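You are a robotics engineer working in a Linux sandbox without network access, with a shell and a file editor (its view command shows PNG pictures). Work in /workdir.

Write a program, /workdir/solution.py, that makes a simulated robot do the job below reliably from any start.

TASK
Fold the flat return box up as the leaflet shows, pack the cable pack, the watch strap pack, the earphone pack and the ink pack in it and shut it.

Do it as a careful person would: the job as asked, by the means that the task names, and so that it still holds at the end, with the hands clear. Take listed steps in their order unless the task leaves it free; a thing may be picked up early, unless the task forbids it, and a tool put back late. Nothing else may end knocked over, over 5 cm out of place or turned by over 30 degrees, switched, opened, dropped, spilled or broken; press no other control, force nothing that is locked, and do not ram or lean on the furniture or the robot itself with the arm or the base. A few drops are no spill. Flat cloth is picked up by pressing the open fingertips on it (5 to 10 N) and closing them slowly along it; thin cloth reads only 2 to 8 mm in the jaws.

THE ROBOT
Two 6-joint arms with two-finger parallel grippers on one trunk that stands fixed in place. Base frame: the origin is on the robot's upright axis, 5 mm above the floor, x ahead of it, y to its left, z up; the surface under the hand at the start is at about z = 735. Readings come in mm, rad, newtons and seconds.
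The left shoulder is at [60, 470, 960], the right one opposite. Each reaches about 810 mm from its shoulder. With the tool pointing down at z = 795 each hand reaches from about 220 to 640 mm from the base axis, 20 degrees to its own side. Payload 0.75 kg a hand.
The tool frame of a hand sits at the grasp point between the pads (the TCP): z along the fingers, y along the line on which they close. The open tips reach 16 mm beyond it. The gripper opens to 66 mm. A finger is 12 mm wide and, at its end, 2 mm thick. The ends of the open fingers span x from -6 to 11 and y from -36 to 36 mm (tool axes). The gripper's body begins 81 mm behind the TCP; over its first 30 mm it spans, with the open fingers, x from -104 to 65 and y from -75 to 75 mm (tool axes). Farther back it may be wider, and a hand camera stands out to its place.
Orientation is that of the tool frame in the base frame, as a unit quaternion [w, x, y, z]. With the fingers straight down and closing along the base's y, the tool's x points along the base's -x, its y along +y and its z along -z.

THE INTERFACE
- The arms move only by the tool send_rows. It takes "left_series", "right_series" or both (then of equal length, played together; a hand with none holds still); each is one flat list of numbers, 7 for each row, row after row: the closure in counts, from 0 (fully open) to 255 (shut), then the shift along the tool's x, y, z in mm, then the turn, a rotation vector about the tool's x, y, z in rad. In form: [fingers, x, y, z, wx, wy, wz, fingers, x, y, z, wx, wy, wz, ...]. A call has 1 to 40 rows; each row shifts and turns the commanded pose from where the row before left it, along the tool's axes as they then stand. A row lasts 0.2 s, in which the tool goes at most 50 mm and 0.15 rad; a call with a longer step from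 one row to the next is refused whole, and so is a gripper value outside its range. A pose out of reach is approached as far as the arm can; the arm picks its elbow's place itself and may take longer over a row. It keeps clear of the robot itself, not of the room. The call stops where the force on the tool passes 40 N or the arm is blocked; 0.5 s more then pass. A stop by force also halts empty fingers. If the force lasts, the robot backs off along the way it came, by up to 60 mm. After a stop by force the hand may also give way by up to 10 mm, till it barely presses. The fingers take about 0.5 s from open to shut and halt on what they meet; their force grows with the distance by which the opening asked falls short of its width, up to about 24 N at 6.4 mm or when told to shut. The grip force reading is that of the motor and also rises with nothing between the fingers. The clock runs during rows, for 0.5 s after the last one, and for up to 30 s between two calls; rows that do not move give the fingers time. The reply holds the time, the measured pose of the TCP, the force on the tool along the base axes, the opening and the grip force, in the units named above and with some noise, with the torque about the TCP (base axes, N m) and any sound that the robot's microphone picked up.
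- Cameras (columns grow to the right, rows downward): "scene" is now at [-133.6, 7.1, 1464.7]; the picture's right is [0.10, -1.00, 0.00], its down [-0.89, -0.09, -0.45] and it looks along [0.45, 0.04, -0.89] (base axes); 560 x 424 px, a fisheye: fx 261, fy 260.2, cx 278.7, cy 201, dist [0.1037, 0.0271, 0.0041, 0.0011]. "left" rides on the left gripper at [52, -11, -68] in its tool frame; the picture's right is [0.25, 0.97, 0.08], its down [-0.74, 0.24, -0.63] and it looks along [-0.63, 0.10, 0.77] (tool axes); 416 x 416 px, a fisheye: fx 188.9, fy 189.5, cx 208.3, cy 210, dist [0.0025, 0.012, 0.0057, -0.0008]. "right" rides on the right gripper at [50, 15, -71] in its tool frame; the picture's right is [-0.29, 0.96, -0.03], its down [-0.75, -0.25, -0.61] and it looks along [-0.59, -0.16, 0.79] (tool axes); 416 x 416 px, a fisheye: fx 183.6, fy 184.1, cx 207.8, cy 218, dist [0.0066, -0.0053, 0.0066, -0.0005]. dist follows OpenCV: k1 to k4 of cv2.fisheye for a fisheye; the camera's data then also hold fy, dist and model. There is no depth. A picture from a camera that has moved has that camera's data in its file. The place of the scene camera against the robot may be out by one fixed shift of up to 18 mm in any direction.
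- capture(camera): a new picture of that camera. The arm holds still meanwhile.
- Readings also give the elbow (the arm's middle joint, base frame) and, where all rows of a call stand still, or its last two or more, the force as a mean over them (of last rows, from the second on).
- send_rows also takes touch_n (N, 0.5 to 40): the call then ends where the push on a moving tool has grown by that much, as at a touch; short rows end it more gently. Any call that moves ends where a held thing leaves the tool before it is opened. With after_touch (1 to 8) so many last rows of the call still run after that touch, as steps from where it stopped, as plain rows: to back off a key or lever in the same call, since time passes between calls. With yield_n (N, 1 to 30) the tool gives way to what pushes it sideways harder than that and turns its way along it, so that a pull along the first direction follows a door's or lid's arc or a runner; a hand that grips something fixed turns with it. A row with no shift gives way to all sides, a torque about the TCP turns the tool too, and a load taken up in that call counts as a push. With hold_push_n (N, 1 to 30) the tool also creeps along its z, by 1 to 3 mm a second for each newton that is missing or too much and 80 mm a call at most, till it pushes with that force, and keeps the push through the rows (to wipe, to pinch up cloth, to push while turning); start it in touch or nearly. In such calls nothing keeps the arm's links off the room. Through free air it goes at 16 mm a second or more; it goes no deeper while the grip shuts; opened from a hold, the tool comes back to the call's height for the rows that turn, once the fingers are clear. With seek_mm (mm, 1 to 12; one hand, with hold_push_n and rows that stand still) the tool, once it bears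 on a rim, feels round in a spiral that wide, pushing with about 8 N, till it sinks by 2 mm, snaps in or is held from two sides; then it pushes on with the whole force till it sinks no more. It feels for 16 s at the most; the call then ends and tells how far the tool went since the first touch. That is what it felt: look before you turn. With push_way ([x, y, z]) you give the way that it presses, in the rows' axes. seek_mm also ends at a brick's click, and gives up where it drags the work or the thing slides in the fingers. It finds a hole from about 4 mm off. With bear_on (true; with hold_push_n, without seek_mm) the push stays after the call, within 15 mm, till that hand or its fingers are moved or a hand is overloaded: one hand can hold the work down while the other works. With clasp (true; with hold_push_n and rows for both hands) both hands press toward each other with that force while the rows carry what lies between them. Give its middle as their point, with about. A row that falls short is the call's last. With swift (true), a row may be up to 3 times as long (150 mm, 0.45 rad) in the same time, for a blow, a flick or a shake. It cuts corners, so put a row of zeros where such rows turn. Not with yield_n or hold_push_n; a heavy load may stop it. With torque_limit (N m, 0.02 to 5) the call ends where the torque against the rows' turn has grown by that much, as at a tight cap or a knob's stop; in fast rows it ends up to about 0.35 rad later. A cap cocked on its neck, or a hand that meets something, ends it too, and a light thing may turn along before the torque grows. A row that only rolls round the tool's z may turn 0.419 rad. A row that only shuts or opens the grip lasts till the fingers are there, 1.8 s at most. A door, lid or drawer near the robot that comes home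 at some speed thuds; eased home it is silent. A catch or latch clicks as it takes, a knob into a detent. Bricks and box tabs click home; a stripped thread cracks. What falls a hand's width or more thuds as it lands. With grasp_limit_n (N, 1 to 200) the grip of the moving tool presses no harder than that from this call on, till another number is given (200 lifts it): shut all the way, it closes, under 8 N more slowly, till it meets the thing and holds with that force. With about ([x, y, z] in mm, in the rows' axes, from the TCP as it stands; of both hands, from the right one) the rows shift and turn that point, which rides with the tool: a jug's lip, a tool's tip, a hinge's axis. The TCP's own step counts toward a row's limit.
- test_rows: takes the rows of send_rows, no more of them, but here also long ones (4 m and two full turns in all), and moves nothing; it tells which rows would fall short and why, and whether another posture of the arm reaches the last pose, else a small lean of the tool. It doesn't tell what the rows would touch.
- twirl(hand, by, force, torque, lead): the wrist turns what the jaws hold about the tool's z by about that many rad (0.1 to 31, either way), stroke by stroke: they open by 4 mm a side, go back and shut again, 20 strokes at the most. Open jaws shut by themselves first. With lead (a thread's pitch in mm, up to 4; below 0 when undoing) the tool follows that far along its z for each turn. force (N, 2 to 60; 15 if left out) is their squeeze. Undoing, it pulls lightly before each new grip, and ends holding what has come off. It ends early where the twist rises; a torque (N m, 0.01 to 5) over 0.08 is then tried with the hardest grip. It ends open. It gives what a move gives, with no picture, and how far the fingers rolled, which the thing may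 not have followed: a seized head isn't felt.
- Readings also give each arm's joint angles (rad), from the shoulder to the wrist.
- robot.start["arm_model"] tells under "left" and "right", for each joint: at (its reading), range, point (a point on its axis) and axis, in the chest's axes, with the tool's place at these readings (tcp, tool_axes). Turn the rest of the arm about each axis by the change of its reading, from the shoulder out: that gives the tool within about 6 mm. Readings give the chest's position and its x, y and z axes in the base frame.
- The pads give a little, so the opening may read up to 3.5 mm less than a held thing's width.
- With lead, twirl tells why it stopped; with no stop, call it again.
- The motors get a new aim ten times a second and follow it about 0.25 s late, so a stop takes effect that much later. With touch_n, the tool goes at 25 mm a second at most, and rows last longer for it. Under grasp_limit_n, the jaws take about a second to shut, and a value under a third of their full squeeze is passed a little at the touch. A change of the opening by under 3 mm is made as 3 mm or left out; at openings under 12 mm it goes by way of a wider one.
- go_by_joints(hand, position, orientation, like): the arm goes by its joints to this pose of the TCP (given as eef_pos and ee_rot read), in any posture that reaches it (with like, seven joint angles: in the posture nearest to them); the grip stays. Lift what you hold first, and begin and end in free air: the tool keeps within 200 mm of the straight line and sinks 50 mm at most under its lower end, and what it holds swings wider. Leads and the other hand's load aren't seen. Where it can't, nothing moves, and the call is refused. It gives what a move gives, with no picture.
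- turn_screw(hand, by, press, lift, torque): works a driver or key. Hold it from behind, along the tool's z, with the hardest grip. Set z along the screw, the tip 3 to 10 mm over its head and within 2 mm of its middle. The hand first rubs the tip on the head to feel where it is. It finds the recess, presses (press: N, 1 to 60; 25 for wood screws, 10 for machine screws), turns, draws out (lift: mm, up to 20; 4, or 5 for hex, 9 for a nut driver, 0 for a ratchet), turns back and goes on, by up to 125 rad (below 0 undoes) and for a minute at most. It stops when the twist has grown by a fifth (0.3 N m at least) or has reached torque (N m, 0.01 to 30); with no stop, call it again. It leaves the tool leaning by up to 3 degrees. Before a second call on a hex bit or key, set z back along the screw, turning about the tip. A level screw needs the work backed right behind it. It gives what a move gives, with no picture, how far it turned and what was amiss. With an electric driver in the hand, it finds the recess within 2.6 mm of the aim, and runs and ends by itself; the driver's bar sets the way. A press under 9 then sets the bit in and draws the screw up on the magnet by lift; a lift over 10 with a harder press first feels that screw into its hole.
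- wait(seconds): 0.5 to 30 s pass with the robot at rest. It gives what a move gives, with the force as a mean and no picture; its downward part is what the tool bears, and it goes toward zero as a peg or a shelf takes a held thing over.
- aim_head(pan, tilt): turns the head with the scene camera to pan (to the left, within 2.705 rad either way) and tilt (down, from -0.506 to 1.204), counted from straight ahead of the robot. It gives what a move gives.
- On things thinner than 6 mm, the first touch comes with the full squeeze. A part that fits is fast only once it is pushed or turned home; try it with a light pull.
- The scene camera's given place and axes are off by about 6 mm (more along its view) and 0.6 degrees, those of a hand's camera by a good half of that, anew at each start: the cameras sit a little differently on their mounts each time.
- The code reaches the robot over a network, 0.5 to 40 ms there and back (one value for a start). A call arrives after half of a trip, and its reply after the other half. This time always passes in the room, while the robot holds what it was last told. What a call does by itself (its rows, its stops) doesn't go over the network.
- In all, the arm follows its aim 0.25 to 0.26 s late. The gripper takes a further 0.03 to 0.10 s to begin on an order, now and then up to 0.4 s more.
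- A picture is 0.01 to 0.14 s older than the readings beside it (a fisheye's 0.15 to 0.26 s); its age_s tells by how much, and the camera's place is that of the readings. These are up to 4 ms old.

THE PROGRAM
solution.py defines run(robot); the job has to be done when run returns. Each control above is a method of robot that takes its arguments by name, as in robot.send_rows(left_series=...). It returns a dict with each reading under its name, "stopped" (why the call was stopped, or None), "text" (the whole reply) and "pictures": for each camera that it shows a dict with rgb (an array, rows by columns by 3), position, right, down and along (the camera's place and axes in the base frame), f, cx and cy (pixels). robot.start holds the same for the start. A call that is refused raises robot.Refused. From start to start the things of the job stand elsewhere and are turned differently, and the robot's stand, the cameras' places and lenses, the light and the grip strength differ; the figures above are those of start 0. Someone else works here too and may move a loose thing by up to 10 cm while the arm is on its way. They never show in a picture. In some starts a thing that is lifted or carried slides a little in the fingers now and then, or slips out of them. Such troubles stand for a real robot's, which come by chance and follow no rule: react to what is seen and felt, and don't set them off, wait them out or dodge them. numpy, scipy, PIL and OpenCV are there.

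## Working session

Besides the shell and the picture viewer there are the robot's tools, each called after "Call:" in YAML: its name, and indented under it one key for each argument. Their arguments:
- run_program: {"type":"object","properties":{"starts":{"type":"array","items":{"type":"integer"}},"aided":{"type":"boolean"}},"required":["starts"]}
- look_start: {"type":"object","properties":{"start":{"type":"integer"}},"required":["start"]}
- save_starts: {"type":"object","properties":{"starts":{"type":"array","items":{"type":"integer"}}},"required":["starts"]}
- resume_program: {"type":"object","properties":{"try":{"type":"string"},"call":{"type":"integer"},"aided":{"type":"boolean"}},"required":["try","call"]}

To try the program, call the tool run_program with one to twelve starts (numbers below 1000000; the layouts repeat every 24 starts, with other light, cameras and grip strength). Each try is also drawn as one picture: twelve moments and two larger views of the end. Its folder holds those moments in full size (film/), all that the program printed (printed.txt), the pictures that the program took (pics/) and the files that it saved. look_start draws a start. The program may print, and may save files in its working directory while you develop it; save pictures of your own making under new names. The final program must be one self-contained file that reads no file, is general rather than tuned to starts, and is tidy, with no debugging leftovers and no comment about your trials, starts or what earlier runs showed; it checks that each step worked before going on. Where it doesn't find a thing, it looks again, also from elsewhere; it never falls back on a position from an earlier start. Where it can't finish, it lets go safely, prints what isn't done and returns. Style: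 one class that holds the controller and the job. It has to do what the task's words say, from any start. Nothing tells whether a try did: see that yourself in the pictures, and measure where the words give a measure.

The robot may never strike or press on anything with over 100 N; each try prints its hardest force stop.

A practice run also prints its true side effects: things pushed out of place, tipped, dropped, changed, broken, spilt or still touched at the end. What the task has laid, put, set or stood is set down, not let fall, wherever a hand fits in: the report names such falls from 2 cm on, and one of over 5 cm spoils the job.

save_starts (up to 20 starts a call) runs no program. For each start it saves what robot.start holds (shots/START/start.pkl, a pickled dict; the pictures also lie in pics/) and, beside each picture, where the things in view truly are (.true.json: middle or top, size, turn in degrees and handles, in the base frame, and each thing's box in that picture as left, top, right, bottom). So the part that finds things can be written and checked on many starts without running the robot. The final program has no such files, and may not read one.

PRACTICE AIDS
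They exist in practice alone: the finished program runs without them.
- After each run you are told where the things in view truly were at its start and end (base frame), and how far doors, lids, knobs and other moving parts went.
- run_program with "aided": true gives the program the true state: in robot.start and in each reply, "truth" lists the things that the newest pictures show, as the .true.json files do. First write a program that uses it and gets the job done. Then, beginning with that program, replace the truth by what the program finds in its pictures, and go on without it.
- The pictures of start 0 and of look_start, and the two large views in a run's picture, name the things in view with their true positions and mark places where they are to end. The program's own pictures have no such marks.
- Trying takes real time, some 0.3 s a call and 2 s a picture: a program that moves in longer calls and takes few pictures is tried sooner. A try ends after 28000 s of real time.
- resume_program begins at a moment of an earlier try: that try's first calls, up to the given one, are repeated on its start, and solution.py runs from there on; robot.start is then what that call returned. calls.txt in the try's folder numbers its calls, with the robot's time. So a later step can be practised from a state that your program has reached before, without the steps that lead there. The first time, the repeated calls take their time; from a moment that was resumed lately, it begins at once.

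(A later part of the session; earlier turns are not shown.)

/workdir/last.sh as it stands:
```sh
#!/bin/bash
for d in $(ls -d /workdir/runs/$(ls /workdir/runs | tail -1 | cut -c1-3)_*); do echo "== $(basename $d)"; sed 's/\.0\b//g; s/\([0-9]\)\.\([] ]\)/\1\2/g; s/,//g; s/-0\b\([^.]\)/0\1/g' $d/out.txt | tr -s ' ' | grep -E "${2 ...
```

Call:
run_program:
  starts: [192,196,197,198,199,212,213,214,215,216,217,218]
  aided: true

```text
start 192: the program ran to its end; ended at 1245 s after 604 calls; force stops 0; side effects: none; picture: runs/173_start192/film.png
truly, at the start (base frame, mm): flat return box middle [328.0, -184.0, 737.0], turned -73.0 degrees; cable pack middle [410.0, 170.0, 748.0], turned -80.0 degrees; flat return box inside top [330.0, -183.0, 738.0], turned -73.0 degrees; watch strap pack middle [404.0, 101.0, 747.0], turned -84.0 degrees; earphone pack middle [311.0, 173.0, 749.0], turned -91.0 degrees; ink pack middle [325.0, 89.0, 749.0], turned 40.0 degrees; flat return box left side middle [297.0, -79.0, 737.0], turned to 0.0 degrees (shut 90.0, open 0.0); flat return box back wall middle [416.0, -157.0, 737.0], turned to -0.0 degrees (shut 90.0, open 0.0); flat return box left back ear middle [384.0, -53.0, 737.0], turned to 0.0 degrees (shut 90.0, open 0.0); flat return box front wall middle [241.0, -210.0, 737.0], turned to -0.0 degrees (shut 90.0, open 0.0); flat return box left front ear middle [207.0, -107.0, 737.0], turned to -0.0 degrees (shut 90.0, open 0.0); goods tray middle [362.0, 147.0, 741.0], turned -86.0 degrees; flat return box wall top middle [216.0, -218.0, 737.0], turned to -0.0 degrees (shut 90.0, open 0.0); flat return box right side middle [360.0, -288.0, 737.0], turned to 0.0 degrees (shut 90.0, open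 0.0); flat return box inner wall middle [192.0, -225.0, 737.0], turned to 0.0 degrees (shut 90.0, open 0.0); flat return box lid middle [499.0, -132.0, 737.0], turned to 0.0 degrees (shut 90.0, open 0.0)
truly, at the end (base frame, mm): flat return box middle [422.0, -305.0, 737.0], turned -123.0 degrees; flat return box inside top [424.0, -306.0, 738.0], turned -123.0 degrees; earphone pack middle [423.0, -350.0, 748.0], turned -33.0 degrees; ink pack middle [424.0, -256.0, 748.0], turned 148.0 degrees; flat return box right lid wing middle [381.0, -376.0, 764.0], turned to 91.2 degrees (shut 90.0, open 0.0); flat return box right side middle [375.0, -378.0, 760.0], turned to 90.0 degrees (shut 90.0, open 0.0); flat return box right back ear middle [444.0, -392.0, 759.0], turned to 89.4 degrees (shut 90.0, open 0.0); goods tray middle [362.0, 147.0, 741.0], turned -86.0 degrees; flat return box lid middle [428.0, -309.0, 781.0], turned to 93.6 degrees (shut 90.0, open 0.0); flat return box wall top middle [367.0, -269.0, 782.0], turned to 89.7 degrees (shut 90.0, open 0.0); flat return box lid flap middle [373.0, -273.0, 762.0], turned to 84.4 degrees (shut 90.0, open 0.0); flat return box inner wall middle [370.0, -271.0, 760.0], turned to 90.8 degrees (shut 90.0, open 0.0); flat return box front wall middle [364.0, -267.0, 760.0], turned to 89.4 degrees (shut 90.0, open 0.0); flat return box left back ear middle [511.0, -290.0, 760.0], turned to 89.3 degrees (shut 90.0, open 0.0); flat return box left side middle [470.0, -233.0, 760.0], turned to 89.3 degrees (shut 90.0, open 0.0); red t-shirt middle [569.0, 383.0, 772.0], its own corners (two of the hem, then the upper outer ends) [[501.0, 388.0, 741.0], [562.0, 383.0, 741.0], [606.0, 294.0, 744.0], [510.0, 444.0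, 741.0]], the middle of its top edge [672.0, 363.0, 741.0], 19% lying open
truly, parts that move: flat return box left side turns from 90 (shut) to 0 (open) degrees: 0 at the start, 0 to 147.3 on the way, 89.3 at the end; flat return box back wall turns from 90 (shut) to 0 (open) degrees: -0 at the start, -1 to 90.6 on the way, 87.2 at the end; flat return box left back ear turns from 90 (shut) to 0 (open) degrees: 0 at the start, -26.8 to 152.4 on the way, 89.3 at the end; flat return box front wall turns from 90 (shut) to 0 (open) degrees: -0 at the start, -0.1 to 90.7 on the way, 89.4 at the end; flat return box left front ear turns from 90 (shut) to 0 (open) degrees: -0 at the start, -26.3 to 152.9 on the way, 89.6 at the end; flat return box wall top turns from 90 (shut) to 0 (open) degrees: -0 at the start, -1.7 to 89.7 on the way, 89.7 at the end; flat return box right side turns from 90 (shut) to 0 (open) degrees: 0 at the start, 0 to 146.7 on the way, 90 at the end; flat return box inner wall turns from 90 (shut) to 0 (open) degrees: 0 at the start, -0.1 to 129.2 on the way, 90.8 at the end

start 196: the program ran to its end; ended at 1181 s after 584 calls; force stops 0; side effects: none; picture: runs/173_start196/film.png
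truly, at the start (base frame, mm): flat return box middle [315.0, -120.0, 736.0], turned -89.0 degrees; cable pack middle [302.0, 94.0, 747.0], turned -144.0 degrees; flat return box inside top [317.0, -120.0, 737.0], turned -89.0 degrees; watch strap pack middle [304.0, 173.0, 747.0], turned -143.0 degrees; earphone pack middle [401.0, 97.0, 748.0], turned 105.0 degrees; ink pack middle [412.0, 186.0, 748.0], turned 105.0 degrees; red t-shirt middle [546.0, 411.0, 771.0], its own corners (two of the hem, then the upper outer ends) [[478.0, 413.0, 740.0], [540.0, 411.0, 740.0], [586.0, 323.0, 740.0], [485.0, 469.0, 739.0]], the middle of its top edge [650.0, 394.0, 740.0], 19% lying open; returns basket middle [555.0, 403.0, 766.0], turned -86.0 degrees; flat return box back wall middle [407.0, -118.0, 736.0], turned to -0.0 degrees (shut 90.0, open 0.0); flat return box left side middle [314.0, -11.0, 736.0], turned to 0.0 degrees (shut 90.0, open 0.0); goods tray middle [359.0, 134.0, 740.0], turned 91.0 degrees; flat return box left back ear middle [405.0, -10.0, 736.0], turned to 0.0 degrees (shut 90.0, open 0.0); flat return box front wall middle [223.0, -121.0, 736.0], turned to -0.0 degrees (shut 90.0, open 0.0); flat return box left front ear middle [219.0, -12.0, 736.0], turned to -0.0 degrees (shut 90.0, open 0.0); flat return box right side middle [317.0, -229.0, 736.0], turned to 0.0 degrees (shut 90.0, open 0.0); flat return box wall top middle [198.0, -122.0, 736.0], turned to -0.0 degrees (shut 90.0, open 0.0)
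truly, at the end (base frame, mm): flat return box inside top [430.0, -296.0, 737.0], turned -123.0 degrees; ink pack middle [435.0, -251.0, 747.0], turned 149.0 degrees; flat return box right lid wing middle [388.0, -366.0, 764.0], turned to 91.9 degrees (shut 90.0, open 0.0); flat return box right side middle [382.0, -368.0, 759.0], turned to 89.8 degrees (shut 90.0, open 0.0); goods tray middle [359.0, 134.0, 740.0], turned 91.0 degrees; flat return box lid middle [435.0, -299.0, 781.0], turned to 92.7 degrees (shut 90.0, open 0.0); flat return box wall top middle [373.0, -260.0, 781.0], turned to 88.5 degrees (shut 90.0, open 0.0); flat return box back wall middle [488.0, -333.0, 759.0], turned to 87.2 degrees (shut 90.0, open 0.0); flat return box lid flap middle [380.0, -264.0, 763.0], turned to 85.3 degrees (shut 90.0, open 0.0); flat return box inner wall middle [376.0, -262.0, 759.0], turned to 92.1 degrees (shut 90.0, open 0.0); flat return box front wall middle [370.0, -258.0, 759.0], turned to 89.4 degrees (shut 90.0, open 0.0); red t-shirt middle [546.0, 411.0, 771.0], its own corners (two of the hem, then the upper outer ends) [[478.0, 413.0, 740.0], [540.0, 411.0, 740.0], [586.0, 323.0, 740.0], [485.0, 469.0, 739.0]], the middle of its top edge [650.0, 394.0, 740.0], 19% lying open; flat return box left side middle [475.0, -222.0, 759.0], turned to 89.3 degrees (shut 90.0, open 0.0); returns basket middle [555.0, 403.0, 766.0], turned -86.0 degrees
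truly, parts that move: flat return box back wall turns from 90 (shut) to 0 (open) degrees: -0 at the start, -1.4 to 90.6 on the way, 87.2 at the end; flat return box left side turns from 90 (shut) to 0 (open) degrees: 0 at the start, 0 to 145.2 on the way, 89.3 at the end; flat return box left back ear turns from 90 (shut) to 0 (open) degrees: 0 at the start, -21.2 to 153.8 on the way, 89.3 at the end; flat return box front wall turns from 90 (shut) to 0 (open) degrees: -0 at the start, -0.1 to 90.7 on the way, 89.4 at the end; flat return box left front ear turns from 90 (shut) to 0 (open) degrees: -0 at the start, -20.8 to 152.9 on the way, 89.6 at the end; flat return box right side turns from 90 (shut) to 0 (open) degrees: 0 at the start, 0 to 147.4 on the way, 89.8 at the end; flat return box wall top turns from 90 (shut) to 0 (open) degrees: -0 at the start, -2.4 to 88.5 on the way, 88.5 at the end; flat return box right back ear turns from 90 (shut) to 0 (open) degrees: 0 at the start, -31.4 to 152.4 on the way, 89.4 at the end

start 197: the program ran to its end; ended at 1194 s after 571 calls; force stops 0; side effects: none; picture: runs/173_start197/film.png
truly, at the start (base frame, mm): flat return box middle [483.0, -253.0, 734.0], turned 172.0 degrees; cable pack middle [495.0, 126.0, 745.0], turned 125.0 degrees; flat return box inside top [483.0, -255.0, 736.0], turned 172.0 degrees; watch strap pack middle [526.0, 53.0, 745.0], turned 179.0 degrees; earphone pack middle [380.0, 94.0, 746.0], turned 46.0 degrees; ink pack middle [424.0, 44.0, 746.0], turned 153.0 degrees; flat return box right side middle [375.0, -237.0, 734.0], turned to 0.0 degrees (shut 90.0, open 0.0); flat return box right front ear middle [389.0, -144.0, 734.0], turned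 to -0.0 degrees (shut 90.0, open 0.0); goods tray middle [455.0, 83.0, 739.0], turned -77.0 degrees; flat return box right back ear middle [363.0, -328.0, 734.0], turned to 0.0 degrees (shut 90.0, open 0.0); flat return box front wall middle [497.0, -162.0, 734.0], turned to -0.0 degrees (shut 90.0, open 0.0); flat return box wall top middle [501.0, -137.0, 734.0], turned to -0.0 degrees (shut 90.0, open 0.0); flat return box back wall middle [470.0, -344.0, 734.0], turned to -0.0 degrees (shut 90.0, open 0.0); flat return box inner wall middle [504.0, -112.0, 734.0], turned to 0.0 degrees (shut 90.0, open 0.0); flat return box right lid wing middle [359.0, -418.0, 734.0], turned to 0.0 degrees (shut 90.0, open 0.0); flat return box left side middle [592.0, -269.0, 734.0], turned to 0.0 degrees (shut 90.0, open 0.0)
truly, at the end (base frame, mm): flat return box middle [435.0, -297.0, 734.0], turned -122.0 degrees; cable pack middle [477.0, -287.0, 744.0], turned 149.0 degrees; flat return box inside top [436.0, -298.0, 736.0], turned -122.0 degrees; earphone pack middle [432.0, -341.0, 745.0], turned 145.0 degrees; ink pack middle [434.0, -242.0, 745.0], turned -31.0 degrees; flat return box right lid wing middle [395.0, -368.0, 763.0], turned to 92.4 degrees (shut 90.0, open 0.0); flat return box right side middle [388.0, -370.0, 757.0], turned to 89.1 degrees (shut 90.0, open 0.0); flat return box right back ear middle [458.0, -384.0, 757.0], turned to 89.3 degrees (shut 90.0, open 0.0); flat return box lid middle [441.0, -301.0, 779.0], turned to 92.5 degrees (shut 90.0, open 0.0); flat return box wall top middle [379.0, -262.0, 779.0], turned to 88.1 degrees (shut 90.0, open 0.0); flat return box lid flap middle [386.0, -266.0, 762.0], turned to 85.6 degrees (shut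 90.0, open 0.0); flat return box back wall middle [494.0, -335.0, 757.0], turned to 87.2 degrees (shut 90.0, open 0.0); flat return box inner wall middle [382.0, -263.0, 757.0], turned to 92.5 degrees (shut 90.0, open 0.0); flat return box front wall middle [376.0, -260.0, 757.0], turned to 89.4 degrees (shut 90.0, open 0.0); flat return box left back ear middle [524.0, -280.0, 757.0], turned to 89.3 degrees (shut 90.0, open 0.0); goods tray middle [451.0, 81.0, 739.0], turned -78.0 degrees
truly, parts that move: flat return box right side turns from 90 (shut) to 0 (open) degrees: 0 at the start, 0 to 148.3 on the way, 89.1 at the end; flat return box right front ear turns from 90 (shut) to 0 (open) degrees: -0 at the start, -35.3 to 152.2 on the way, 89.6 at the end; flat return box right back ear turns from 90 (shut) to 0 (open) degrees: 0 at the start, -35.2 to 152.8 on the way, 89.3 at the end; flat return box front wall turns from 90 (shut) to 0 (open) degrees: -0 at the start, -0.1 to 90.7 on the way, 89.4 at the end; flat return box wall top turns from 90 (shut) to 0 (open) degrees: -0 at the start, -0 to 88.1 on the way, 88.1 at the end; flat return box back wall turns from 90 (shut) to 0 (open) degrees: -0 at the start, -1.1 to 90.6 on the way, 87.2 at the end; flat return box inner wall turns from 90 (shut) to 0 (open) degrees: 0 at the start, 0 to 128.5 on the way, 92.5 at the end; flat return box right lid wing turns from 90 (shut) to 0 (open) degrees: 0 at the start, -0.2 to 172 on the way, 92.4 at the end

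start 198: the program ran to its end; ended at 1220 s after 589 calls; force stops 1, the hardest at 42 N; side effects: none; picture: runs/173_start198/film.png
truly, at the start (base frame, mm): flat return box middle [459.0, -269.0, 747.0], turned -112.0 degrees; cable pack middle [463.0, 124.0, 758.0], turned 50.0 degrees; flat return box inside top [461.0, -270.0, 748.0], turned -112.0 degrees; watch strap pack middle [453.0, 68.0, 758.0], turned -122.0 degrees; earphone pack middle [364.0, 31.0, 759.0], turned 94.0 degrees; ink pack middle [367.0, 121.0, 759.0], turned -22.0 degrees; flat return box front wall middle [374.0, -236.0, 747.0], turned to -0.0 degrees (shut 90.0, open 0.0); flat return box wall top middle [350.0, -226.0, 747.0], turned to -0.0 degrees (shut 90.0, open 0.0); flat return box inner wall middle [326.0, -217.0, 747.0], turned to 0.0 degrees (shut 90.0, open 0.0); flat return box right front ear middle [331.0, -336.0, 747.0], turned to -0.0 degrees (shut 90.0, open 0.0); flat return box right side middle [419.0, -371.0, 747.0], turned to 0.0 degrees (shut 90.0, open 0.0); flat return box left front ear middle [412.0, -133.0, 747.0], turned to -0.0 degrees (shut 90.0, open 0.0); flat return box left side middle [499.0, -168.0, 747.0], turned to 0.0 degrees (shut 90.0, open 0.0); flat return box back wall middle [545.0, -303.0, 747.0], turned to -0.0 degrees (shut 90.0, open 0.0); flat return box right back ear middle [504.0, -404.0, 747.0], turned to 0.0 degrees (shut 90.0, open 0.0); goods tray middle [408.0, 93.0, 752.0], turned -82.0 degrees
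truly, at the end (base frame, mm): cable pack middle [474.0, -337.0, 757.0], turned 148.0 degrees; flat return box inside top [430.0, -353.0, 748.0], turned -123.0 degrees; earphone pack middle [427.0, -399.0, 758.0], turned 145.0 degrees; ink pack middle [431.0, -304.0, 758.0], turned 148.0 degrees; flat return box right lid wing middle [388.0, -422.0, 775.0], turned to 91.4 degrees (shut 90.0, open 0.0); flat return box right side middle [382.0, -424.0, 770.0], turned to 89.5 degrees (shut 90.0, open 0.0); flat return box lid middle [435.0, -356.0, 792.0], turned to 92.7 degrees (shut 90.0, open 0.0); flat return box right back ear middle [451.0, -439.0, 770.0], turned to 89.3 degrees (shut 90.0, open 0.0); flat return box wall top middle [374.0, -316.0, 792.0], turned to 89.6 degrees (shut 90.0, open 0.0); flat return box lid flap middle [380.0, -320.0, 774.0], turned to 86.1 degrees (shut 90.0, open 0.0); flat return box inner wall middle [377.0, -317.0, 770.0], turned to 90.1 degrees (shut 90.0, open 0.0); flat return box front wall middle [371.0, -314.0, 770.0], turned to 89.4 degrees (shut 90.0, open 0.0); flat return box back wall middle [488.0, -390.0, 770.0], turned to 87.2 degrees (shut 90.0, open 0.0); flat return box left back ear middle [518.0, -336.0, 769.0], turned to 89.4 degrees (shut 90.0, open 0.0); flat return box left lid wing middle [477.0, -286.0, 775.0], turned to 91.1 degrees (shut 90.0, open 0.0); goods tray middle [407.0, 91.0, 752.0], turned -83.0 degrees
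truly, parts that move: flat return box front wall turns from 90 (shut) to 0 (open) degrees: -0 at the start, -0.1 to 90.7 on the way, 89.4 at the end; flat return box wall top turns from 90 (shut) to 0 (open) degrees: -0 at the start, -1.2 to 90.5 on the way, 89.6 at the end; flat return box inner wall turns from 90 (shut) to 0 (open) degrees: 0 at the start, -0.3 to 128.2 on the way, 90.1 at the end; flat return box right front ear turns from 90 (shut) to 0 (open) degrees: -0 at the start, -27.8 to 152.7 on the way, 89.6 at the end; flat return box right side turns from 90 (shut) to 0 (open) degrees: 0 at the start, 0 to 148.1 on the way, 89.5 at the end; flat return box left front ear turns from 90 (shut) to 0 (open) degrees: -0 at the start, -27.9 to 152.5 on the way, 89.6 at the end; flat return box left side turns from 90 (shut) to 0 (open) degrees: 0 at the start, 0 to 146.6 on the way, 89.9 at the end; flat return box back wall turns from 90 (shut) to 0 (open) degrees: -0 at the start, -1.1 to 90.6 on the way, 87.2 at the end

start 199: the program ran to its end; ended at 1206 s after 560 calls; force stops 0; side effects: none; picture: runs/173_start199/film.png
truly, at the start (base frame, mm): flat return box middle [479.0, -287.0, 745.0], turned 165.0 degrees; cable pack middle [437.0, 9.0, 757.0], turned -157.0 degrees; flat return box inside top [479.0, -289.0, 747.0], turned 165.0 degrees; watch strap pack middle [438.0, 94.0, 757.0], turned -55.0 degrees; earphone pack middle [544.0, 22.0, 758.0], turned 133.0 degrees; ink pack middle [533.0, 102.0, 758.0], turned 10.0 degrees; goods tray middle [484.0, 44.0, 750.0], turned 95.0 degrees; flat return box right front ear middle [398.0, -168.0, 745.0], turned to -0.0 degrees (shut 90.0, open 0.0); flat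 return box right side middle [374.0, -259.0, 745.0], turned to 0.0 degrees (shut 90.0, open 0.0); flat return box inner wall middle [515.0, -148.0, 745.0], turned to 0.0 degrees (shut 90.0, open 0.0); flat return box right back ear middle [351.0, -348.0, 745.0], turned to 0.0 degrees (shut 90.0, open 0.0); flat return box front wall middle [502.0, -198.0, 745.0], turned to -0.0 degrees (shut 90.0, open 0.0); flat return box wall top middle [509.0, -173.0, 745.0], turned to -0.0 degrees (shut 90.0, open 0.0)
truly, at the end (base frame, mm): cable pack middle [458.0, -303.0, 756.0], turned -33.0 degrees; flat return box inside top [422.0, -311.0, 747.0], turned -123.0 degrees; earphone pack middle [420.0, -358.0, 757.0], turned 146.0 degrees; ink pack middle [422.0, -266.0, 757.0], turned 146.0 degrees; flat return box right lid wing middle [379.0, -380.0, 773.0], turned to 91.2 degrees (shut 90.0, open 0.0); flat return box right side middle [373.0, -383.0, 768.0], turned to 89.2 degrees (shut 90.0, open 0.0); flat return box right back ear middle [443.0, -398.0, 768.0], turned to 89.4 degrees (shut 90.0, open 0.0); flat return box lid middle [426.0, -314.0, 789.0], turned to 92.4 degrees (shut 90.0, open 0.0); flat return box wall top middle [366.0, -274.0, 790.0], turned to 89.8 degrees (shut 90.0, open 0.0); flat return box back wall middle [479.0, -348.0, 768.0], turned to 88.3 degrees (shut 90.0, open 0.0); flat return box lid flap middle [372.0, -278.0, 771.0], turned to 85.9 degrees (shut 90.0, open 0.0); flat return box inner wall middle [368.0, -276.0, 768.0], turned to 90.7 degrees (shut 90.0, open 0.0); flat return box front wall middle [363.0, -272.0, 768.0], turned to 89.4 degrees (shut 90.0, open 0.0); flat return box left back ear middle [510.0, -295.0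, 768.0], turned to 89.4 degrees (shut 90.0, open 0.0); flat return box left lid wing middle [469.0, -243.0, 773.0], turned to 89.0 degrees (shut 90.0, open 0.0); flat return box left side middle [468.0, -237.0, 768.0], turned to 89.2 degrees (shut 90.0, open 0.0)
truly, parts that move: flat return box right front ear turns from 90 (shut) to 0 (open) degrees: -0 at the start, -27.8 to 153.8 on the way, 89.6 at the end; flat return box right side turns from 90 (shut) to 0 (open) degrees: 0 at the start, 0 to 148.1 on the way, 89.2 at the end; flat return box inner wall turns from 90 (shut) to 0 (open) degrees: 0 at the start, 0 to 127.1 on the way, 90.7 at the end; flat return box right back ear turns from 90 (shut) to 0 (open) degrees: 0 at the start, -27.8 to 152.3 on the way, 89.4 at the end; flat return box front wall turns from 90 (shut) to 0 (open) degrees: -0 at the start, -0.1 to 90.7 on the way, 89.4 at the end; flat return box wall top turns from 90 (shut) to 0 (open) degrees: -0 at the start, -3 to 89.9 on the way, 89.8 at the end; flat return box right lid wing turns from 90 (shut) to 0 (open) degrees: 0 at the start, 0 to 172 on the way, 91.2 at the end; flat return box lid turns from 90 (shut) to 0 (open) degrees: 0 at the start, -1.6 to 92.4 on the way, 92.4 at the end

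start 212: the program ran to its end; ended at 1232 s after 583 calls; force stops 0; side effects: none; picture: runs/173_start212/film.png
truly, at the start (base frame, mm): flat return box middle [358.0, -400.0, 732.0], turned -163.0 degrees; cable pack middle [387.0, 53.0, 743.0], turned -94.0 degrees; flat return box inside top [359.0, -402.0, 734.0], turned -163.0 degrees; watch strap pack middle [454.0, 55.0, 743.0], turned 179.0 degrees; earphone pack middle [350.0, -51.0, 744.0], turned 62.0 degrees; ink pack middle [420.0, -100.0, 743.0], turned 18.0 degrees; goods tray middle [396.0, -20.0, 737.0], turned -14.0 degrees; flat return box front wall middle [332.0, -312.0, 732.0], turned to -0.0 degrees (shut 90.0, open 0.0); flat return box wall top middle [324.0, -288.0, 732.0], turned to -0.0 degrees (shut 90.0, open 0.0); flat return box inner wall middle [317.0, -263.0, 732.0], turned to 0.0 degrees (shut 90.0, open 0.0); flat return box right front ear middle [227.0, -342.0, 732.0], turned to -0.0 degrees (shut 90.0, open 0.0); flat return box left front ear middle [435.0, -278.0, 732.0], turned to -0.0 degrees (shut 90.0, open 0.0); flat return box right side middle [254.0, -432.0, 732.0], turned to 0.0 degrees (shut 90.0, open 0.0); flat return box left side middle [463.0, -369.0, 732.0], turned to 0.0 degrees (shut 90.0, open 0.0); flat return box back wall middle [385.0, -488.0, 732.0], turned to -0.0 degrees (shut 90.0, open 0.0); flat return box right back ear middle [281.0, -519.0, 732.0], turned to 0.0 degrees (shut 90.0, open 0.0)
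truly, at the end (base frame, mm): flat return box middle [436.0, -306.0, 732.0], turned -123.0 degrees; cable pack middle [474.0, -300.0, 743.0], turned -32.0 degrees; flat return box inside top [437.0, -307.0, 734.0], turned -123.0 degrees; ink pack middle [438.0, -254.0, 743.0], turned 149.0 degrees; flat return box right lid wing middle [396.0, -377.0, 760.0], turned to 92.1 degrees (shut 90.0, open 0.0); flat return box right side middle [389.0, -379.0, 755.0], turned to 89.6 degrees (shut 90.0, open 0.0); flat return box lid middle [442.0, -310.0, 777.0], turned to 92.7 degrees (shut 90.0, open 0.0); flat return box wall top middle [380.0, -271.0, 777.0], turned to 89.4 degrees (shut 90.0, open 0.0); flat return box lid flap middle [387.0, -275.0, 759.0], turned to 85.3 degrees (shut 90.0, open 0.0); flat return box inner wall middle [383.0, -273.0, 755.0], turned to 91.1 degrees (shut 90.0, open 0.0); flat return box back wall middle [495.0, -344.0, 755.0], turned to 87.2 degrees (shut 90.0, open 0.0); flat return box front wall middle [377.0, -269.0, 755.0], turned to 89.4 degrees (shut 90.0, open 0.0); flat return box left back ear middle [524.0, -290.0, 755.0], turned to 89.4 degrees (shut 90.0, open 0.0); flat return box left lid wing middle [483.0, -240.0, 760.0], turned to 92.3 degrees (shut 90.0, open 0.0); flat return box left side middle [482.0, -233.0, 755.0], turned to 89.8 degrees (shut 90.0, open 0.0); goods tray middle [394.0, -11.0, 737.0], turned -15.0 degrees
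truly, parts that move: flat return box front wall turns from 90 (shut) to 0 (open) degrees: -0 at the start, -0.2 to 90.7 on the way, 89.4 at the end; flat return box wall top turns from 90 (shut) to 0 (open) degrees: -0 at the start, -3.1 to 89.5 on the way, 89.4 at the end; flat return box inner wall turns from 90 (shut) to 0 (open) degrees: 0 at the start, -0.2 to 128.7 on the way, 91.1 at the end; flat return box right front ear turns from 90 (shut) to 0 (open) degrees: -0 at the start, -35.1 to 152.7 on the way, 89.6 at the end; flat return box left front ear turns from 90 (shut) to 0 (open) degrees: -0 at the start, -27.8 to 152.5 on the way, 89.6 at the end; flat return box right side turns from 90 (shut) to 0 (open) degrees: 0 at the start, 0 to 148.2 on the way, 89.6 at the end; flat return box left side turns from 90 (shut) to 0 (open) degrees: 0 at the start, 0 to 147.9 on the way, 89.8 at the end; flat return box back wall turns from 90 (shut) to 0 (open) degrees: -0 at the start, -1.5 to 90.6 on the way, 87.2 at the end

start 213: the program ran to its end; ended at 1180 s after 552 calls; force stops 0; side effects: none; picture: runs/173_start213/film.png
truly, at the start (base frame, mm): flat return box middle [418.0, -274.0, 743.0], turned 161.0 degrees; cable pack middle [472.0, 74.0, 755.0], turned -81.0 degrees; flat return box inside top [418.0, -276.0, 745.0], turned 161.0 degrees; watch strap pack middle [464.0, -9.0, 754.0], turned 164.0 degrees; earphone pack middle [342.0, 79.0, 755.0], turned 80.0 degrees; ink pack middle [369.0, 12.0, 754.0], turned -174.0 degrees; flat return box front wall middle [448.0, -188.0, 743.0], turned to -0.0 degrees (shut 90.0, open 0.0); flat return box back wall middle [388.0, -361.0, 743.0], turned to -0.0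 degrees (shut 90.0, open 0.0); flat return box left side middle [521.0, -310.0, 743.0], turned to 0.0 degrees (shut 90.0, open 0.0); flat return box wall top middle [457.0, -163.0, 743.0], turned to -0.0 degrees (shut 90.0, open 0.0); flat return box right side middle [315.0, -238.0, 743.0], turned to 0.0 degrees (shut 90.0, open 0.0); flat return box left back ear middle [491.0, -396.0, 743.0], turned to 0.0 degrees (shut 90.0, open 0.0); flat return box left front ear middle [552.0, -221.0, 743.0], turned to -0.0 degrees (shut 90.0, open 0.0); flat return box inner wall middle [465.0, -139.0, 743.0], turned to 0.0 degrees (shut 90.0, open 0.0); flat return box right back ear middle [285.0, -325.0, 743.0], turned to 0.0 degrees (shut 90.0, open 0.0); flat return box right front ear middle [346.0, -149.0, 743.0], turned to -0.0 degrees (shut 90.0, open 0.0)
truly, at the end (base frame, mm): flat return box middle [426.0, -309.0, 743.0], turned -123.0 degrees; cable pack middle [463.0, -300.0, 754.0], turned -33.0 degrees; flat return box inside top [427.0, -310.0, 745.0], turned -123.0 degrees; earphone pack middle [424.0, -357.0, 754.0], turned 145.0 degrees; ink pack middle [431.0, -256.0, 754.0], turned -31.0 degrees; flat return box right lid wing middle [385.0, -380.0, 772.0], turned to 92.4 degrees (shut 90.0, open 0.0); flat return box right side middle [378.0, -382.0, 766.0], turned to 89.2 degrees (shut 90.0, open 0.0); flat return box right back ear middle [447.0, -397.0, 766.0], turned to 89.3 degrees (shut 90.0, open 0.0); flat return box lid middle [432.0, -313.0, 788.0], turned to 92.7 degrees (shut 90.0, open 0.0); flat return box wall top middle [370.0, -273.0, 788.0], turned to 89.2 degrees (shut 90.0, open 0.0); flat return box back wall middle [485.0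, -348.0, 766.0], turned to 87.2 degrees (shut 90.0, open 0.0); flat return box lid flap middle [377.0, -277.0, 770.0], turned to 85.4 degrees (shut 90.0, open 0.0); flat return box inner wall middle [373.0, -275.0, 766.0], turned to 91.3 degrees (shut 90.0, open 0.0); flat return box front wall middle [368.0, -271.0, 766.0], turned to 89.4 degrees (shut 90.0, open 0.0); flat return box left back ear middle [515.0, -294.0, 766.0], turned to 89.3 degrees (shut 90.0, open 0.0); flat return box left lid wing middle [474.0, -243.0, 772.0], turned to 92.1 degrees (shut 90.0, open 0.0)
truly, parts that move: flat return box front wall turns from 90 (shut) to 0 (open) degrees: -0 at the start, -0 to 90.7 on the way, 89.4 at the end; flat return box back wall turns from 90 (shut) to 0 (open) degrees: -0 at the start, -0.8 to 90.6 on the way, 87.2 at the end; flat return box left side turns from 90 (shut) to 0 (open) degrees: 0 at the start, 0 to 145.8 on the way, 89.2 at the end; flat return box wall top turns from 90 (shut) to 0 (open) degrees: -0 at the start, -0 to 89.3 on the way, 89.2 at the end; flat return box right side turns from 90 (shut) to 0 (open) degrees: 0 at the start, 0 to 148.1 on the way, 89.2 at the end; flat return box left back ear turns from 90 (shut) to 0 (open) degrees: 0 at the start, -22.7 to 152.4 on the way, 89.3 at the end; flat return box left front ear turns from 90 (shut) to 0 (open) degrees: -0 at the start, -22.3 to 152.4 on the way, 89.6 at the end; flat return box inner wall turns from 90 (shut) to 0 (open) degrees: 0 at the start, -0.1 to 124.6 on the way, 91.3 at the end

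start 214: the program ran to its end; ended at 1199 s after 581 calls; force stops 0; side effects: none; picture: runs/173_start214/film.png
truly, at the start (base frame, mm): flat return box middle [407.0, -302.0, 734.0], turned -66.0 degrees; cable pack middle [433.0, 28.0, 746.0], turned 129.0 degrees; flat return box inside top [408.0, -302.0, 736.0], turned -66.0 degrees; watch strap pack middle [437.0, -52.0, 745.0], turned 100.0 degrees; earphone pack middle [305.0, 40.0, 746.0], turned -170.0 degrees; ink pack middle [308.0, -36.0, 746.0], turned 85.0 degrees; goods tray middle [368.0, -8.0, 739.0], turned -90.0 degrees; flat return box left side middle [363.0, -202.0, 734.0], turned to 0.0 degrees (shut 90.0, open 0.0); flat return box front wall middle [323.0, -339.0, 734.0], turned to -0.0 degrees (shut 90.0, open 0.0); flat return box left front ear middle [277.0, -240.0, 734.0], turned to -0.0 degrees (shut 90.0, open 0.0); flat return box back wall middle [491.0, -266.0, 734.0], turned to -0.0 degrees (shut 90.0, open 0.0); flat return box wall top middle [299.0, -349.0, 734.0], turned to -0.0 degrees (shut 90.0, open 0.0); flat return box left back ear middle [447.0, -166.0, 734.0], turned to 0.0 degrees (shut 90.0, open 0.0); flat return box inner wall middle [276.0, -360.0, 734.0], turned to 0.0 degrees (shut 90.0, open 0.0); flat return box right side middle [450.0, -402.0, 734.0], turned to 0.0 degrees (shut 90.0, open 0.0); flat return box right front ear middle [364.0, -440.0, 734.0], turned to -0.0 degrees (shut 90.0, open 0.0)
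truly, at the end (base frame, mm): flat return box middle [433.0, -325.0, 734.0], turned -124.0 degrees; cable pack middle [467.0, -315.0, 745.0], turned 147.0 degrees; flat return box inside top [434.0, -326.0, 736.0], turned -124.0 degrees; earphone pack middle [431.0, -372.0, 745.0], turned -36.0 degrees; ink pack middle [436.0, -272.0, 746.0], turned 148.0 degrees; flat return box right lid wing middle [391.0, -395.0, 762.0], turned to 92.6 degrees (shut 90.0, open 0.0); flat return box right side middle [384.0, -397.0, 757.0], turned to 89.3 degrees (shut 90.0, open 0.0); flat return box lid middle [438.0, -329.0, 779.0], turned to 92.9 degrees (shut 90.0, open 0.0); flat return box wall top middle [378.0, -288.0, 779.0], turned to 90.4 degrees (shut 90.0, open 0.0); flat return box lid flap middle [384.0, -293.0, 761.0], turned to 85.1 degrees (shut 90.0, open 0.0); flat return box inner wall middle [380.0, -290.0, 757.0], turned to 90.2 degrees (shut 90.0, open 0.0); flat return box back wall middle [491.0, -364.0, 757.0], turned to 87.2 degrees (shut 90.0, open 0.0); flat return box front wall middle [375.0, -286.0, 757.0], turned to 89.4 degrees (shut 90.0, open 0.0); flat return box left side middle [481.0, -253.0, 757.0], turned to 89.2 degrees (shut 90.0, open 0.0); goods tray middle [375.0, -8.0, 739.0], turned -90.0 degrees; red t-shirt middle [623.0, 235.0, 770.0], its own corners (two of the hem, then the upper outer ends) [[555.0, 238.0, 738.0], [616.0, 235.0, 738.0], [661.0, 147.0, 739.0], [563.0, 294.0, 738.0]], the middle of its top edge [726.0, 216.0, 738.0], 19% lying open
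truly, parts that move: flat return box left side turns from 90 (shut) to 0 (open) degrees: 0 at the start, 0 to 145.9 on the way, 89.2 at the end; flat return box front wall turns from 90 (shut) to 0 (open) degrees: -0 at the start, -0.1 to 90.7 on the way, 89.4 at the end; flat return box left front ear turns from 90 (shut) to 0 (open) degrees: -0 at the start, -27.6 to 152.4 on the way, 89.6 at the end; flat return box back wall turns from 90 (shut) to 0 (open) degrees: -0 at the start, -1 to 90.6 on the way, 87.2 at the end; flat return box wall top turns from 90 (shut) to 0 (open) degrees: -0 at the start, -2.4 to 90.4 on the way, 90.4 at the end; flat return box left back ear turns from 90 (shut) to 0 (open) degrees: 0 at the start, -27.6 to 153.8 on the way, 89.3 at the end; flat return box inner wall turns from 90 (shut) to 0 (open) degrees: 0 at the start, 0 to 127.2 on the way, 90.2 at the end; flat return box right side turns from 90 (shut) to 0 (open) degrees: 0 at the start, 0 to 145.3 on the way, 89.3 at the end

start 215: the program ran to its end; ended at 1199 s after 576 calls; force stops 0; side effects: none; picture: runs/173_start215/film.png
truly, at the start (base frame, mm): flat return box middle [487.0, -244.0, 747.0], turned -121.0 degrees; cable pack middle [463.0, 113.0, 758.0], turned -91.0 degrees; flat return box inside top [489.0, -245.0, 748.0], turned -121.0 degrees; watch strap pack middle [491.0, 43.0, 758.0], turned 2.0 degrees; earphone pack middle [346.0, 125.0, 759.0], turned -72.0 degrees; ink pack middle [347.0, 35.0, 758.0], turned 109.0 degrees; flat return box wall top middle [386.0, -183.0, 747.0], turned to -0.0 degrees (shut 90.0, open 0.0); flat return box inner wall middle [365.0, -170.0, 747.0], turned to 0.0 degrees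 (shut 90.0, open 0.0); flat return box front wall middle [408.0, -197.0, 747.0], turned to -0.0 degrees (shut 90.0, open 0.0); flat return box right front ear middle [350.0, -289.0, 747.0], turned to -0.0 degrees (shut 90.0, open 0.0); flat return box left front ear middle [463.0, -102.0, 747.0], turned to -0.0 degrees (shut 90.0, open 0.0); flat return box right side middle [431.0, -338.0, 747.0], turned to 0.0 degrees (shut 90.0, open 0.0); flat return box left side middle [543.0, -151.0, 747.0], turned to 0.0 degrees (shut 90.0, open 0.0); flat return box back wall middle [566.0, -291.0, 747.0], turned to -0.0 degrees (shut 90.0, open 0.0); flat return box right back ear middle [509.0, -384.0, 747.0], turned to 0.0 degrees (shut 90.0, open 0.0); goods tray middle [419.0, 83.0, 751.0], turned -91.0 degrees
truly, at the end (base frame, mm): flat return box middle [432.0, -335.0, 747.0], turned -123.0 degrees; cable pack middle [472.0, -326.0, 758.0], turned -33.0 degrees; flat return box inside top [434.0, -336.0, 748.0], turned -123.0 degrees; earphone pack middle [431.0, -385.0, 759.0], turned -33.0 degrees; ink pack middle [431.0, -286.0, 758.0], turned 150.0 degrees; flat return box right lid wing middle [392.0, -406.0, 775.0], turned to 92.0 degrees (shut 90.0, open 0.0); flat return box right side middle [386.0, -408.0, 770.0], turned to 89.7 degrees (shut 90.0, open 0.0); flat return box lid middle [438.0, -339.0, 792.0], turned to 93.1 degrees (shut 90.0, open 0.0); flat return box wall top middle [377.0, -300.0, 792.0], turned to 89.5 degrees (shut 90.0, open 0.0); flat return box lid flap middle [383.0, -304.0, 773.0], turned to 85.0 degrees (shut 90.0, open 0.0); flat return box inner wall middle [379.0, -301.0, 770.0], turned to 91.0 degrees (shut 90.0, open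 0.0); flat return box front wall middle [374.0, -298.0, 770.0], turned to 89.4 degrees (shut 90.0, open 0.0); flat return box back wall middle [491.0, -373.0, 770.0], turned to 87.2 degrees (shut 90.0, open 0.0); flat return box left back ear middle [521.0, -319.0, 770.0], turned to 89.3 degrees (shut 90.0, open 0.0); goods tray middle [404.0, 82.0, 751.0], turned -92.0 degrees; flat return box left side middle [479.0, -262.0, 770.0], turned to 89.2 degrees (shut 90.0, open 0.0)
truly, parts that move: flat return box wall top turns from 90 (shut) to 0 (open) degrees: -0 at the start, -2.9 to 89.5 on the way, 89.5 at the end; flat return box inner wall turns from 90 (shut) to 0 (open) degrees: 0 at the start, -0.1 to 128.6 on the way, 91 at the end; flat return box front wall turns from 90 (shut) to 0 (open) degrees: -0 at the start, -0.1 to 90.7 on the way, 89.4 at the end; flat return box right front ear turns from 90 (shut) to 0 (open) degrees: -0 at the start, -37.8 to 152.8 on the way, 89.6 at the end; flat return box left front ear turns from 90 (shut) to 0 (open) degrees: -0 at the start, -27.6 to 152.6 on the way, 89.6 at the end; flat return box right side turns from 90 (shut) to 0 (open) degrees: 0 at the start, 0 to 148.9 on the way, 89.7 at the end; flat return box left side turns from 90 (shut) to 0 (open) degrees: 0 at the start, 0 to 145.9 on the way, 89.2 at the end; flat return box back wall turns from 90 (shut) to 0 (open) degrees: -0 at the start, -1.5 to 90.6 on the way, 87.2 at the end

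start 216: the program ran to its end; ended at 1133 s after 540 calls; force stops 0; side effects: none; picture: runs/173_start216/film.png
truly, at the start (base frame, mm): flat return box middle [328.0, -184.0, 737.0], turned -73.0 degrees; cable pack middle [410.0, 170.0, 748.0], turned -80.0 degrees; flat return box inside top [330.0, -183.0, 738.0], turned -73.0 degrees; watch strap pack middle [404.0, 101.0, 747.0], turned -84.0 degrees; earphone pack middle [311.0, 173.0, 749.0], turned -91.0 degrees; ink pack middle [325.0, 89.0, 749.0], turned 40.0 degrees; goods tray middle [362.0, 147.0, 741.0], turned -86.0 degrees; flat return box left side middle [297.0, -79.0, 737.0], turned to 0.0 degrees (shut 90.0, open 0.0); flat return box front wall middle [241.0, -210.0, 737.0], turned to -0.0 degrees (shut 90.0, open 0.0); flat return box back wall middle [416.0, -157.0, 737.0], turned to -0.0 degrees (shut 90.0, open 0.0); flat return box wall top middle [216.0, -218.0, 737.0], turned to -0.0 degrees (shut 90.0, open 0.0); flat return box left front ear middle [207.0, -107.0, 737.0], turned to -0.0 degrees (shut 90.0, open 0.0); flat return box left back ear middle [384.0, -53.0, 737.0], turned to 0.0 degrees (shut 90.0, open 0.0); flat return box right side middle [360.0, -288.0, 737.0], turned to 0.0 degrees (shut 90.0, open 0.0); flat return box inner wall middle [192.0, -225.0, 737.0], turned to 0.0 degrees (shut 90.0, open 0.0); flat return box right front ear middle [270.0, -315.0, 737.0], turned to -0.0 degrees (shut 90.0, open 0.0)
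truly, at the end (base frame, mm): flat return box middle [432.0, -302.0, 737.0], turned -123.0 degrees; cable pack middle [480.0, -289.0, 747.0], turned -33.0 degrees; flat return box inside top [434.0, -303.0, 738.0], turned -123.0 degrees; earphone pack middle [434.0, -352.0, 748.0], turned -34.0 degrees; ink pack middle [435.0, -249.0, 748.0], turned 148.0 degrees; flat return box right lid wing middle [390.0, -372.0, 765.0], turned to 92.9 degrees (shut 90.0, open 0.0); flat return box right side middle [384.0, -375.0, 760.0], turned to 89.1 degrees (shut 90.0, open 0.0); flat return box right back ear middle [453.0, -390.0, 760.0], turned to 89.4 degrees (shut 90.0, open 0.0); goods tray middle [362.0, 147.0, 741.0], turned -86.0 degrees; flat return box lid middle [437.0, -306.0, 782.0], turned to 91.5 degrees (shut 90.0, open 0.0); flat return box wall top middle [377.0, -266.0, 782.0], turned to 85.0 degrees (shut 90.0, open 0.0); flat return box lid flap middle [383.0, -270.0, 763.0], turned to 87.9 degrees (shut 90.0, open 0.0); flat return box inner wall middle [380.0, -268.0, 760.0], turned to 94.5 degrees (shut 90.0, open 0.0); flat return box front wall middle [374.0, -264.0, 760.0], turned to 89.4 degrees (shut 90.0, open 0.0); flat return box left back ear middle [521.0, -287.0, 760.0], turned to 89.5 degrees (shut 90.0, open 0.0); flat return box left lid wing middle [480.0, -236.0, 765.0], turned to 92.0 degrees (shut 90.0, open 0.0)
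truly, parts that move: flat return box left side turns from 90 (shut) to 0 (open) degrees: 0 at the start, 0 to 144.2 on the way, 89.1 at the end; flat return box front wall turns from 90 (shut) to 0 (open) degrees: -0 at the start, -0.3 to 90.7 on the way, 89.4 at the end; flat return box back wall turns from 90 (shut) to 0 (open) degrees: -0 at the start, -0.8 to 90.6 on the way, 88.7 at the end; flat return box wall top turns from 90 (shut) to 0 (open) degrees: -0 at the start, -1 to 86.1 on the way, 85 at the end; flat return box left front ear turns from 90 (shut) to 0 (open) degrees: -0 at the start, -22.7 to 152.4 on the way, 89.6 at the end; flat return box left back ear turns from 90 (shut) to 0 (open) degrees: 0 at the start, -22.7 to 153.2 on the way, 89.5 at the end; flat return box right side turns from 90 (shut) to 0 (open) degrees: 0 at the start, 0 to 140.9 on the way, 89.1 at the end; flat return box inner wall turns from 90 (shut) to 0 (open) degrees: 0 at the start, 0 to 125.1 on the way, 94.5 at the end

start 217: the program ran to its end; ended at 1187 s after 577 calls; force stops 0; side effects: none; picture: runs/173_start217/film.png
truly, at the start (base frame, mm): flat return box middle [343.0, -191.0, 744.0], turned -106.0 degrees; cable pack middle [370.0, 57.0, 756.0], turned -146.0 degrees; flat return box inside top [345.0, -192.0, 745.0], turned -106.0 degrees; watch strap pack middle [375.0, 141.0, 756.0], turned -53.0 degrees; earphone pack middle [481.0, 36.0, 756.0], turned -149.0 degrees; ink pack middle [484.0, 135.0, 756.0], turned -168.0 degrees; flat return box front wall middle [255.0, -166.0, 744.0], turned to -0.0 degrees (shut 90.0, open 0.0); flat return box wall top middle [230.0, -159.0, 744.0], turned to -0.0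 degrees (shut 90.0, open 0.0); flat return box inner wall middle [205.0, -153.0, 744.0], turned to -0.0 degrees (shut 90.0, open 0.0); flat return box left front ear middle [282.0, -61.0, 744.0], turned to -0.0 degrees (shut 90.0, open 0.0); goods tray middle [422.0, 88.0, 748.0], turned 82.0 degrees; flat return box left side middle [373.0, -86.0, 744.0], turned to 0.0 degrees (shut 90.0, open 0.0); flat return box right front ear middle [223.0, -271.0, 744.0], turned to -0.0 degrees (shut 90.0, open 0.0); flat return box right side middle [314.0, -296.0, 744.0], turned to 0.0 degrees (shut 90.0, open 0.0); flat return box back wall middle [431.0, -216.0, 744.0], turned to -0.0 degrees (shut 90.0, open 0.0); flat return box left back ear middle [460.0, -111.0, 744.0], turned to 0.0 degrees (shut 90.0, open 0.0)
truly, at the end (base frame, mm): cable pack middle [471.0, -286.0, 755.0], turned -32.0 degrees; flat return box inside top [430.0, -301.0, 745.0], turned -123.0 degrees; ink pack middle [431.0, -254.0, 755.0], turned -32.0 degrees; flat return box right lid wing middle [388.0, -371.0, 772.0], turned to 92.6 degrees (shut 90.0, open 0.0); flat return box right side middle [381.0, -373.0, 767.0], turned to 90.2 degrees (shut 90.0, open 0.0); flat return box lid middle [434.0, -304.0, 789.0], turned to 93.0 degrees (shut 90.0, open 0.0); flat return box wall top middle [373.0, -264.0, 789.0], turned to 89.9 degrees (shut 90.0, open 0.0); flat return box lid flap middle [379.0, -269.0, 771.0], turned to 85.1 degrees (shut 90.0, open 0.0); flat return box inner wall middle [375.0, -266.0, 767.0], turned to 90.6 degrees (shut 90.0, open 0.0); flat return box front wall middle [370.0, -263.0, 767.0], turned to 89.4 degrees (shut 90.0, open 0.0); goods tray middle [413.0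, 87.0, 748.0], turned 82.0 degrees; flat return box left back ear middle [517.0, -284.0, 767.0], turned to 89.3 degrees (shut 90.0, open 0.0); flat return box left lid wing middle [476.0, -234.0, 772.0], turned to 92.4 degrees (shut 90.0, open 0.0); flat return box left side middle [475.0, -227.0, 767.0], turned to 89.2 degrees (shut 90.0, open 0.0)
truly, parts that move: flat return box front wall turns from 90 (shut) to 0 (open) degrees: -0 at the start, -0.1 to 90.7 on the way, 89.4 at the end; flat return box wall top turns from 90 (shut) to 0 (open) degrees: -0 at the start, -0 to 90 on the way, 89.9 at the end; flat return box inner wall turns from 90 (shut) to 0 (open) degrees: -0 at the start, -0.2 to 126.3 on the way, 90.6 at the end; flat return box left front ear turns from 90 (shut) to 0 (open) degrees: -0 at the start, -25.1 to 152.3 on the way, 89.6 at the end; flat return box left side turns from 90 (shut) to 0 (open) degrees: 0 at the start, 0 to 146.9 on the way, 89.2 at the end; flat return box right front ear turns from 90 (shut) to 0 (open) degrees: -0 at the start, -35.6 to 154.4 on the way, 89.6 at the end; flat return box right side turns from 90 (shut) to 0 (open) degrees: 0 at the start, 0 to 148.3 on the way, 90.2 at the end; flat return box back wall turns from 90 (shut) to 0 (open) degrees: -0 at the start, -2.8 to 90.6 on the way, 87.2 at the end

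start 218: the program ran to its end; ended at 1157 s after 562 calls; force stops 0; side effects: none; picture: runs/173_start218/film.png
truly, at the start (base frame, mm): flat return box middle [451.0, -268.0, 745.0], turned -133.0 degrees; cable pack middle [393.0, -22.0, 756.0], turned -171.0 degrees; flat return box inside top [452.0, -269.0, 747.0], turned -133.0 degrees; watch strap pack middle [329.0, 12.0, 756.0], turned 2.0 degrees; earphone pack middle [486.0, 44.0, 758.0], turned 75.0 degrees; ink pack middle [422.0, 102.0, 757.0], turned 129.0 degrees; flat return box right front ear middle [308.0, -285.0, 745.0], turned to -0.0 degrees (shut 90.0, open 0.0); flat return box front wall middle [383.0, -206.0, 745.0], turned to -0.0 degrees (shut 90.0, open 0.0); flat return box wall top middle [364.0, -189.0, 745.0], turned to -0.0 degrees (shut 90.0, open 0.0); flat return box inner wall middle [346.0, -171.0, 745.0], turned to 0.0 degrees (shut 90.0, open 0.0); flat return box right side middle [377.0, -349.0, 745.0], turned to 0.0 degrees (shut 90.0, open 0.0); goods tray middle [404.0, 31.0, 750.0], turned 125.0 degrees; flat return box left front ear middle [455.0, -124.0, 745.0], turned to -0.0 degrees (shut 90.0, open 0.0); flat return box right back ear middle [445.0, -410.0, 745.0], turned to 0.0 degrees (shut 90.0, open 0.0); flat return box back wall middle [519.0, -330.0, 745.0], turned to -0.0 degrees (shut 90.0, open 0.0); flat return box left side middle [525.0, -188.0, 745.0], turned to 0.0 degrees (shut 90.0, open 0.0)
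truly, at the end (base frame, mm): flat return box inside top [435.0, -311.0, 747.0], turned -122.0 degrees; ink pack middle [433.0, -265.0, 756.0], turned 149.0 degrees; flat return box right lid wing middle [394.0, -381.0, 774.0], turned to 92.2 degrees (shut 90.0, open 0.0); flat return box right side middle [387.0, -383.0, 768.0], turned to 89.3 degrees (shut 90.0, open 0.0); flat return box lid middle [440.0, -313.0, 791.0], turned to 92.4 degrees (shut 90.0, open 0.0); flat return box wall top middle [378.0, -274.0, 791.0], turned to 89.7 degrees (shut 90.0, open 0.0); flat return box lid flap middle [384.0, -278.0, 773.0], turned to 85.6 degrees (shut 90.0, open 0.0); flat return box inner wall middle [381.0, -276.0, 768.0], turned to 90.9 degrees (shut 90.0, open 0.0); flat return box front wall middle [375.0, -272.0, 768.0], turned to 89.4 degrees (shut 90.0, open 0.0); flat return box left side middle [480.0, -236.0, 768.0], turned to 89.2 degrees (shut 90.0, open 0.0); goods tray middle [407.0, 37.0, 750.0], turned 127.0 degrees; red t-shirt middle [664.0, 283.0, 781.0], its own corners (two of the hem, then the upper outer ends) [[596.0, 290.0, 750.0], [657.0, 284.0, 750.0], [697.0, 193.0, 750.0], [607.0, 346.0, 749.0]], the middle of its top edge [766.0, 259.0, 750.0], 19% lying open; returns basket middle [672.0, 275.0, 778.0], turned -90.0 degrees
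truly, parts that move: flat return box right front ear turns from 90 (shut) to 0 (open) degrees: -0 at the start, -27.1 to 152.9 on the way, 89.6 at the end; flat return box front wall turns from 90 (shut) to 0 (open) degrees: -0 at the start, -0.3 to 90.7 on the way, 89.4 at the end; flat return box wall top turns from 90 (shut) to 0 (open) degrees: -0 at the start, -1.8 to 89.7 on the way, 89.7 at the end; flat return box inner wall turns from 90 (shut) to 0 (open) degrees: 0 at the start, 0 to 128.4 on the way, 90.9 at the end; flat return box right side turns from 90 (shut) to 0 (open) degrees: 0 at the start, 0 to 147.6 on the way, 89.3 at the end; flat return box left front ear turns from 90 (shut) to 0 (open) degrees: -0 at the start, -21.6 to 152.4 on the way, 89.6 at the end; flat return box right back ear turns from 90 (shut) to 0 (open) degrees: 0 at the start, -27.7 to 153 on the way, 89.3 at the end; flat return box back wall turns from 90 (shut) to 0 (open) degrees: -0 at the start, -0.7 to 90.6 on the way, 87.1 at the end
```

```bash
cd /workdir; ./last.sh 14 'finish|FAIL|BAD|>> [0-9]+ send stopped.*(force|block)|: [a-z]|TIGHT' | grep -v 'LEFT$\|click click\|TIGHT None' | cut -c1-150
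```

```text
== 173_start192
front wall: its tabs don't snap in
watch strap pack: it slipped from the fingers
ink pack: it slipped from the fingers
MARK 604 finish 1244
== 173_start196
ink pack: it slipped from the fingers
 BAD 564 survey 40/6
MARK 584 finish 1180
== 173_start197
MARK 571 finish 1194
== 173_start198
 >> 175 send stopped in row 2 (right hand): the force on the tool passed its limit at 42 N (the readings are from after the stop)
cable pack: it isn't in the fingers
MARK 589 finish 1220
== 173_start199
MARK 560 finish 1206
== 173_start212
left side: it slipped from the fingers
MARK 583 finish 1231
== 173_start213
MARK 552 finish 1180
== 173_start214
MARK 581 finish 1198
== 173_start215
 >> 379 send right hand out of reach approached as far as the arm can: row 32 (row 32: the arm would meet the robot's body; short by 14 mm a
MARK 576 finish 1199
== 173_start216
MARK 540 finish 1133
== 173_start217
MARK 577 finish 1187
== 173_start218
MARK 562 finish 1157
```

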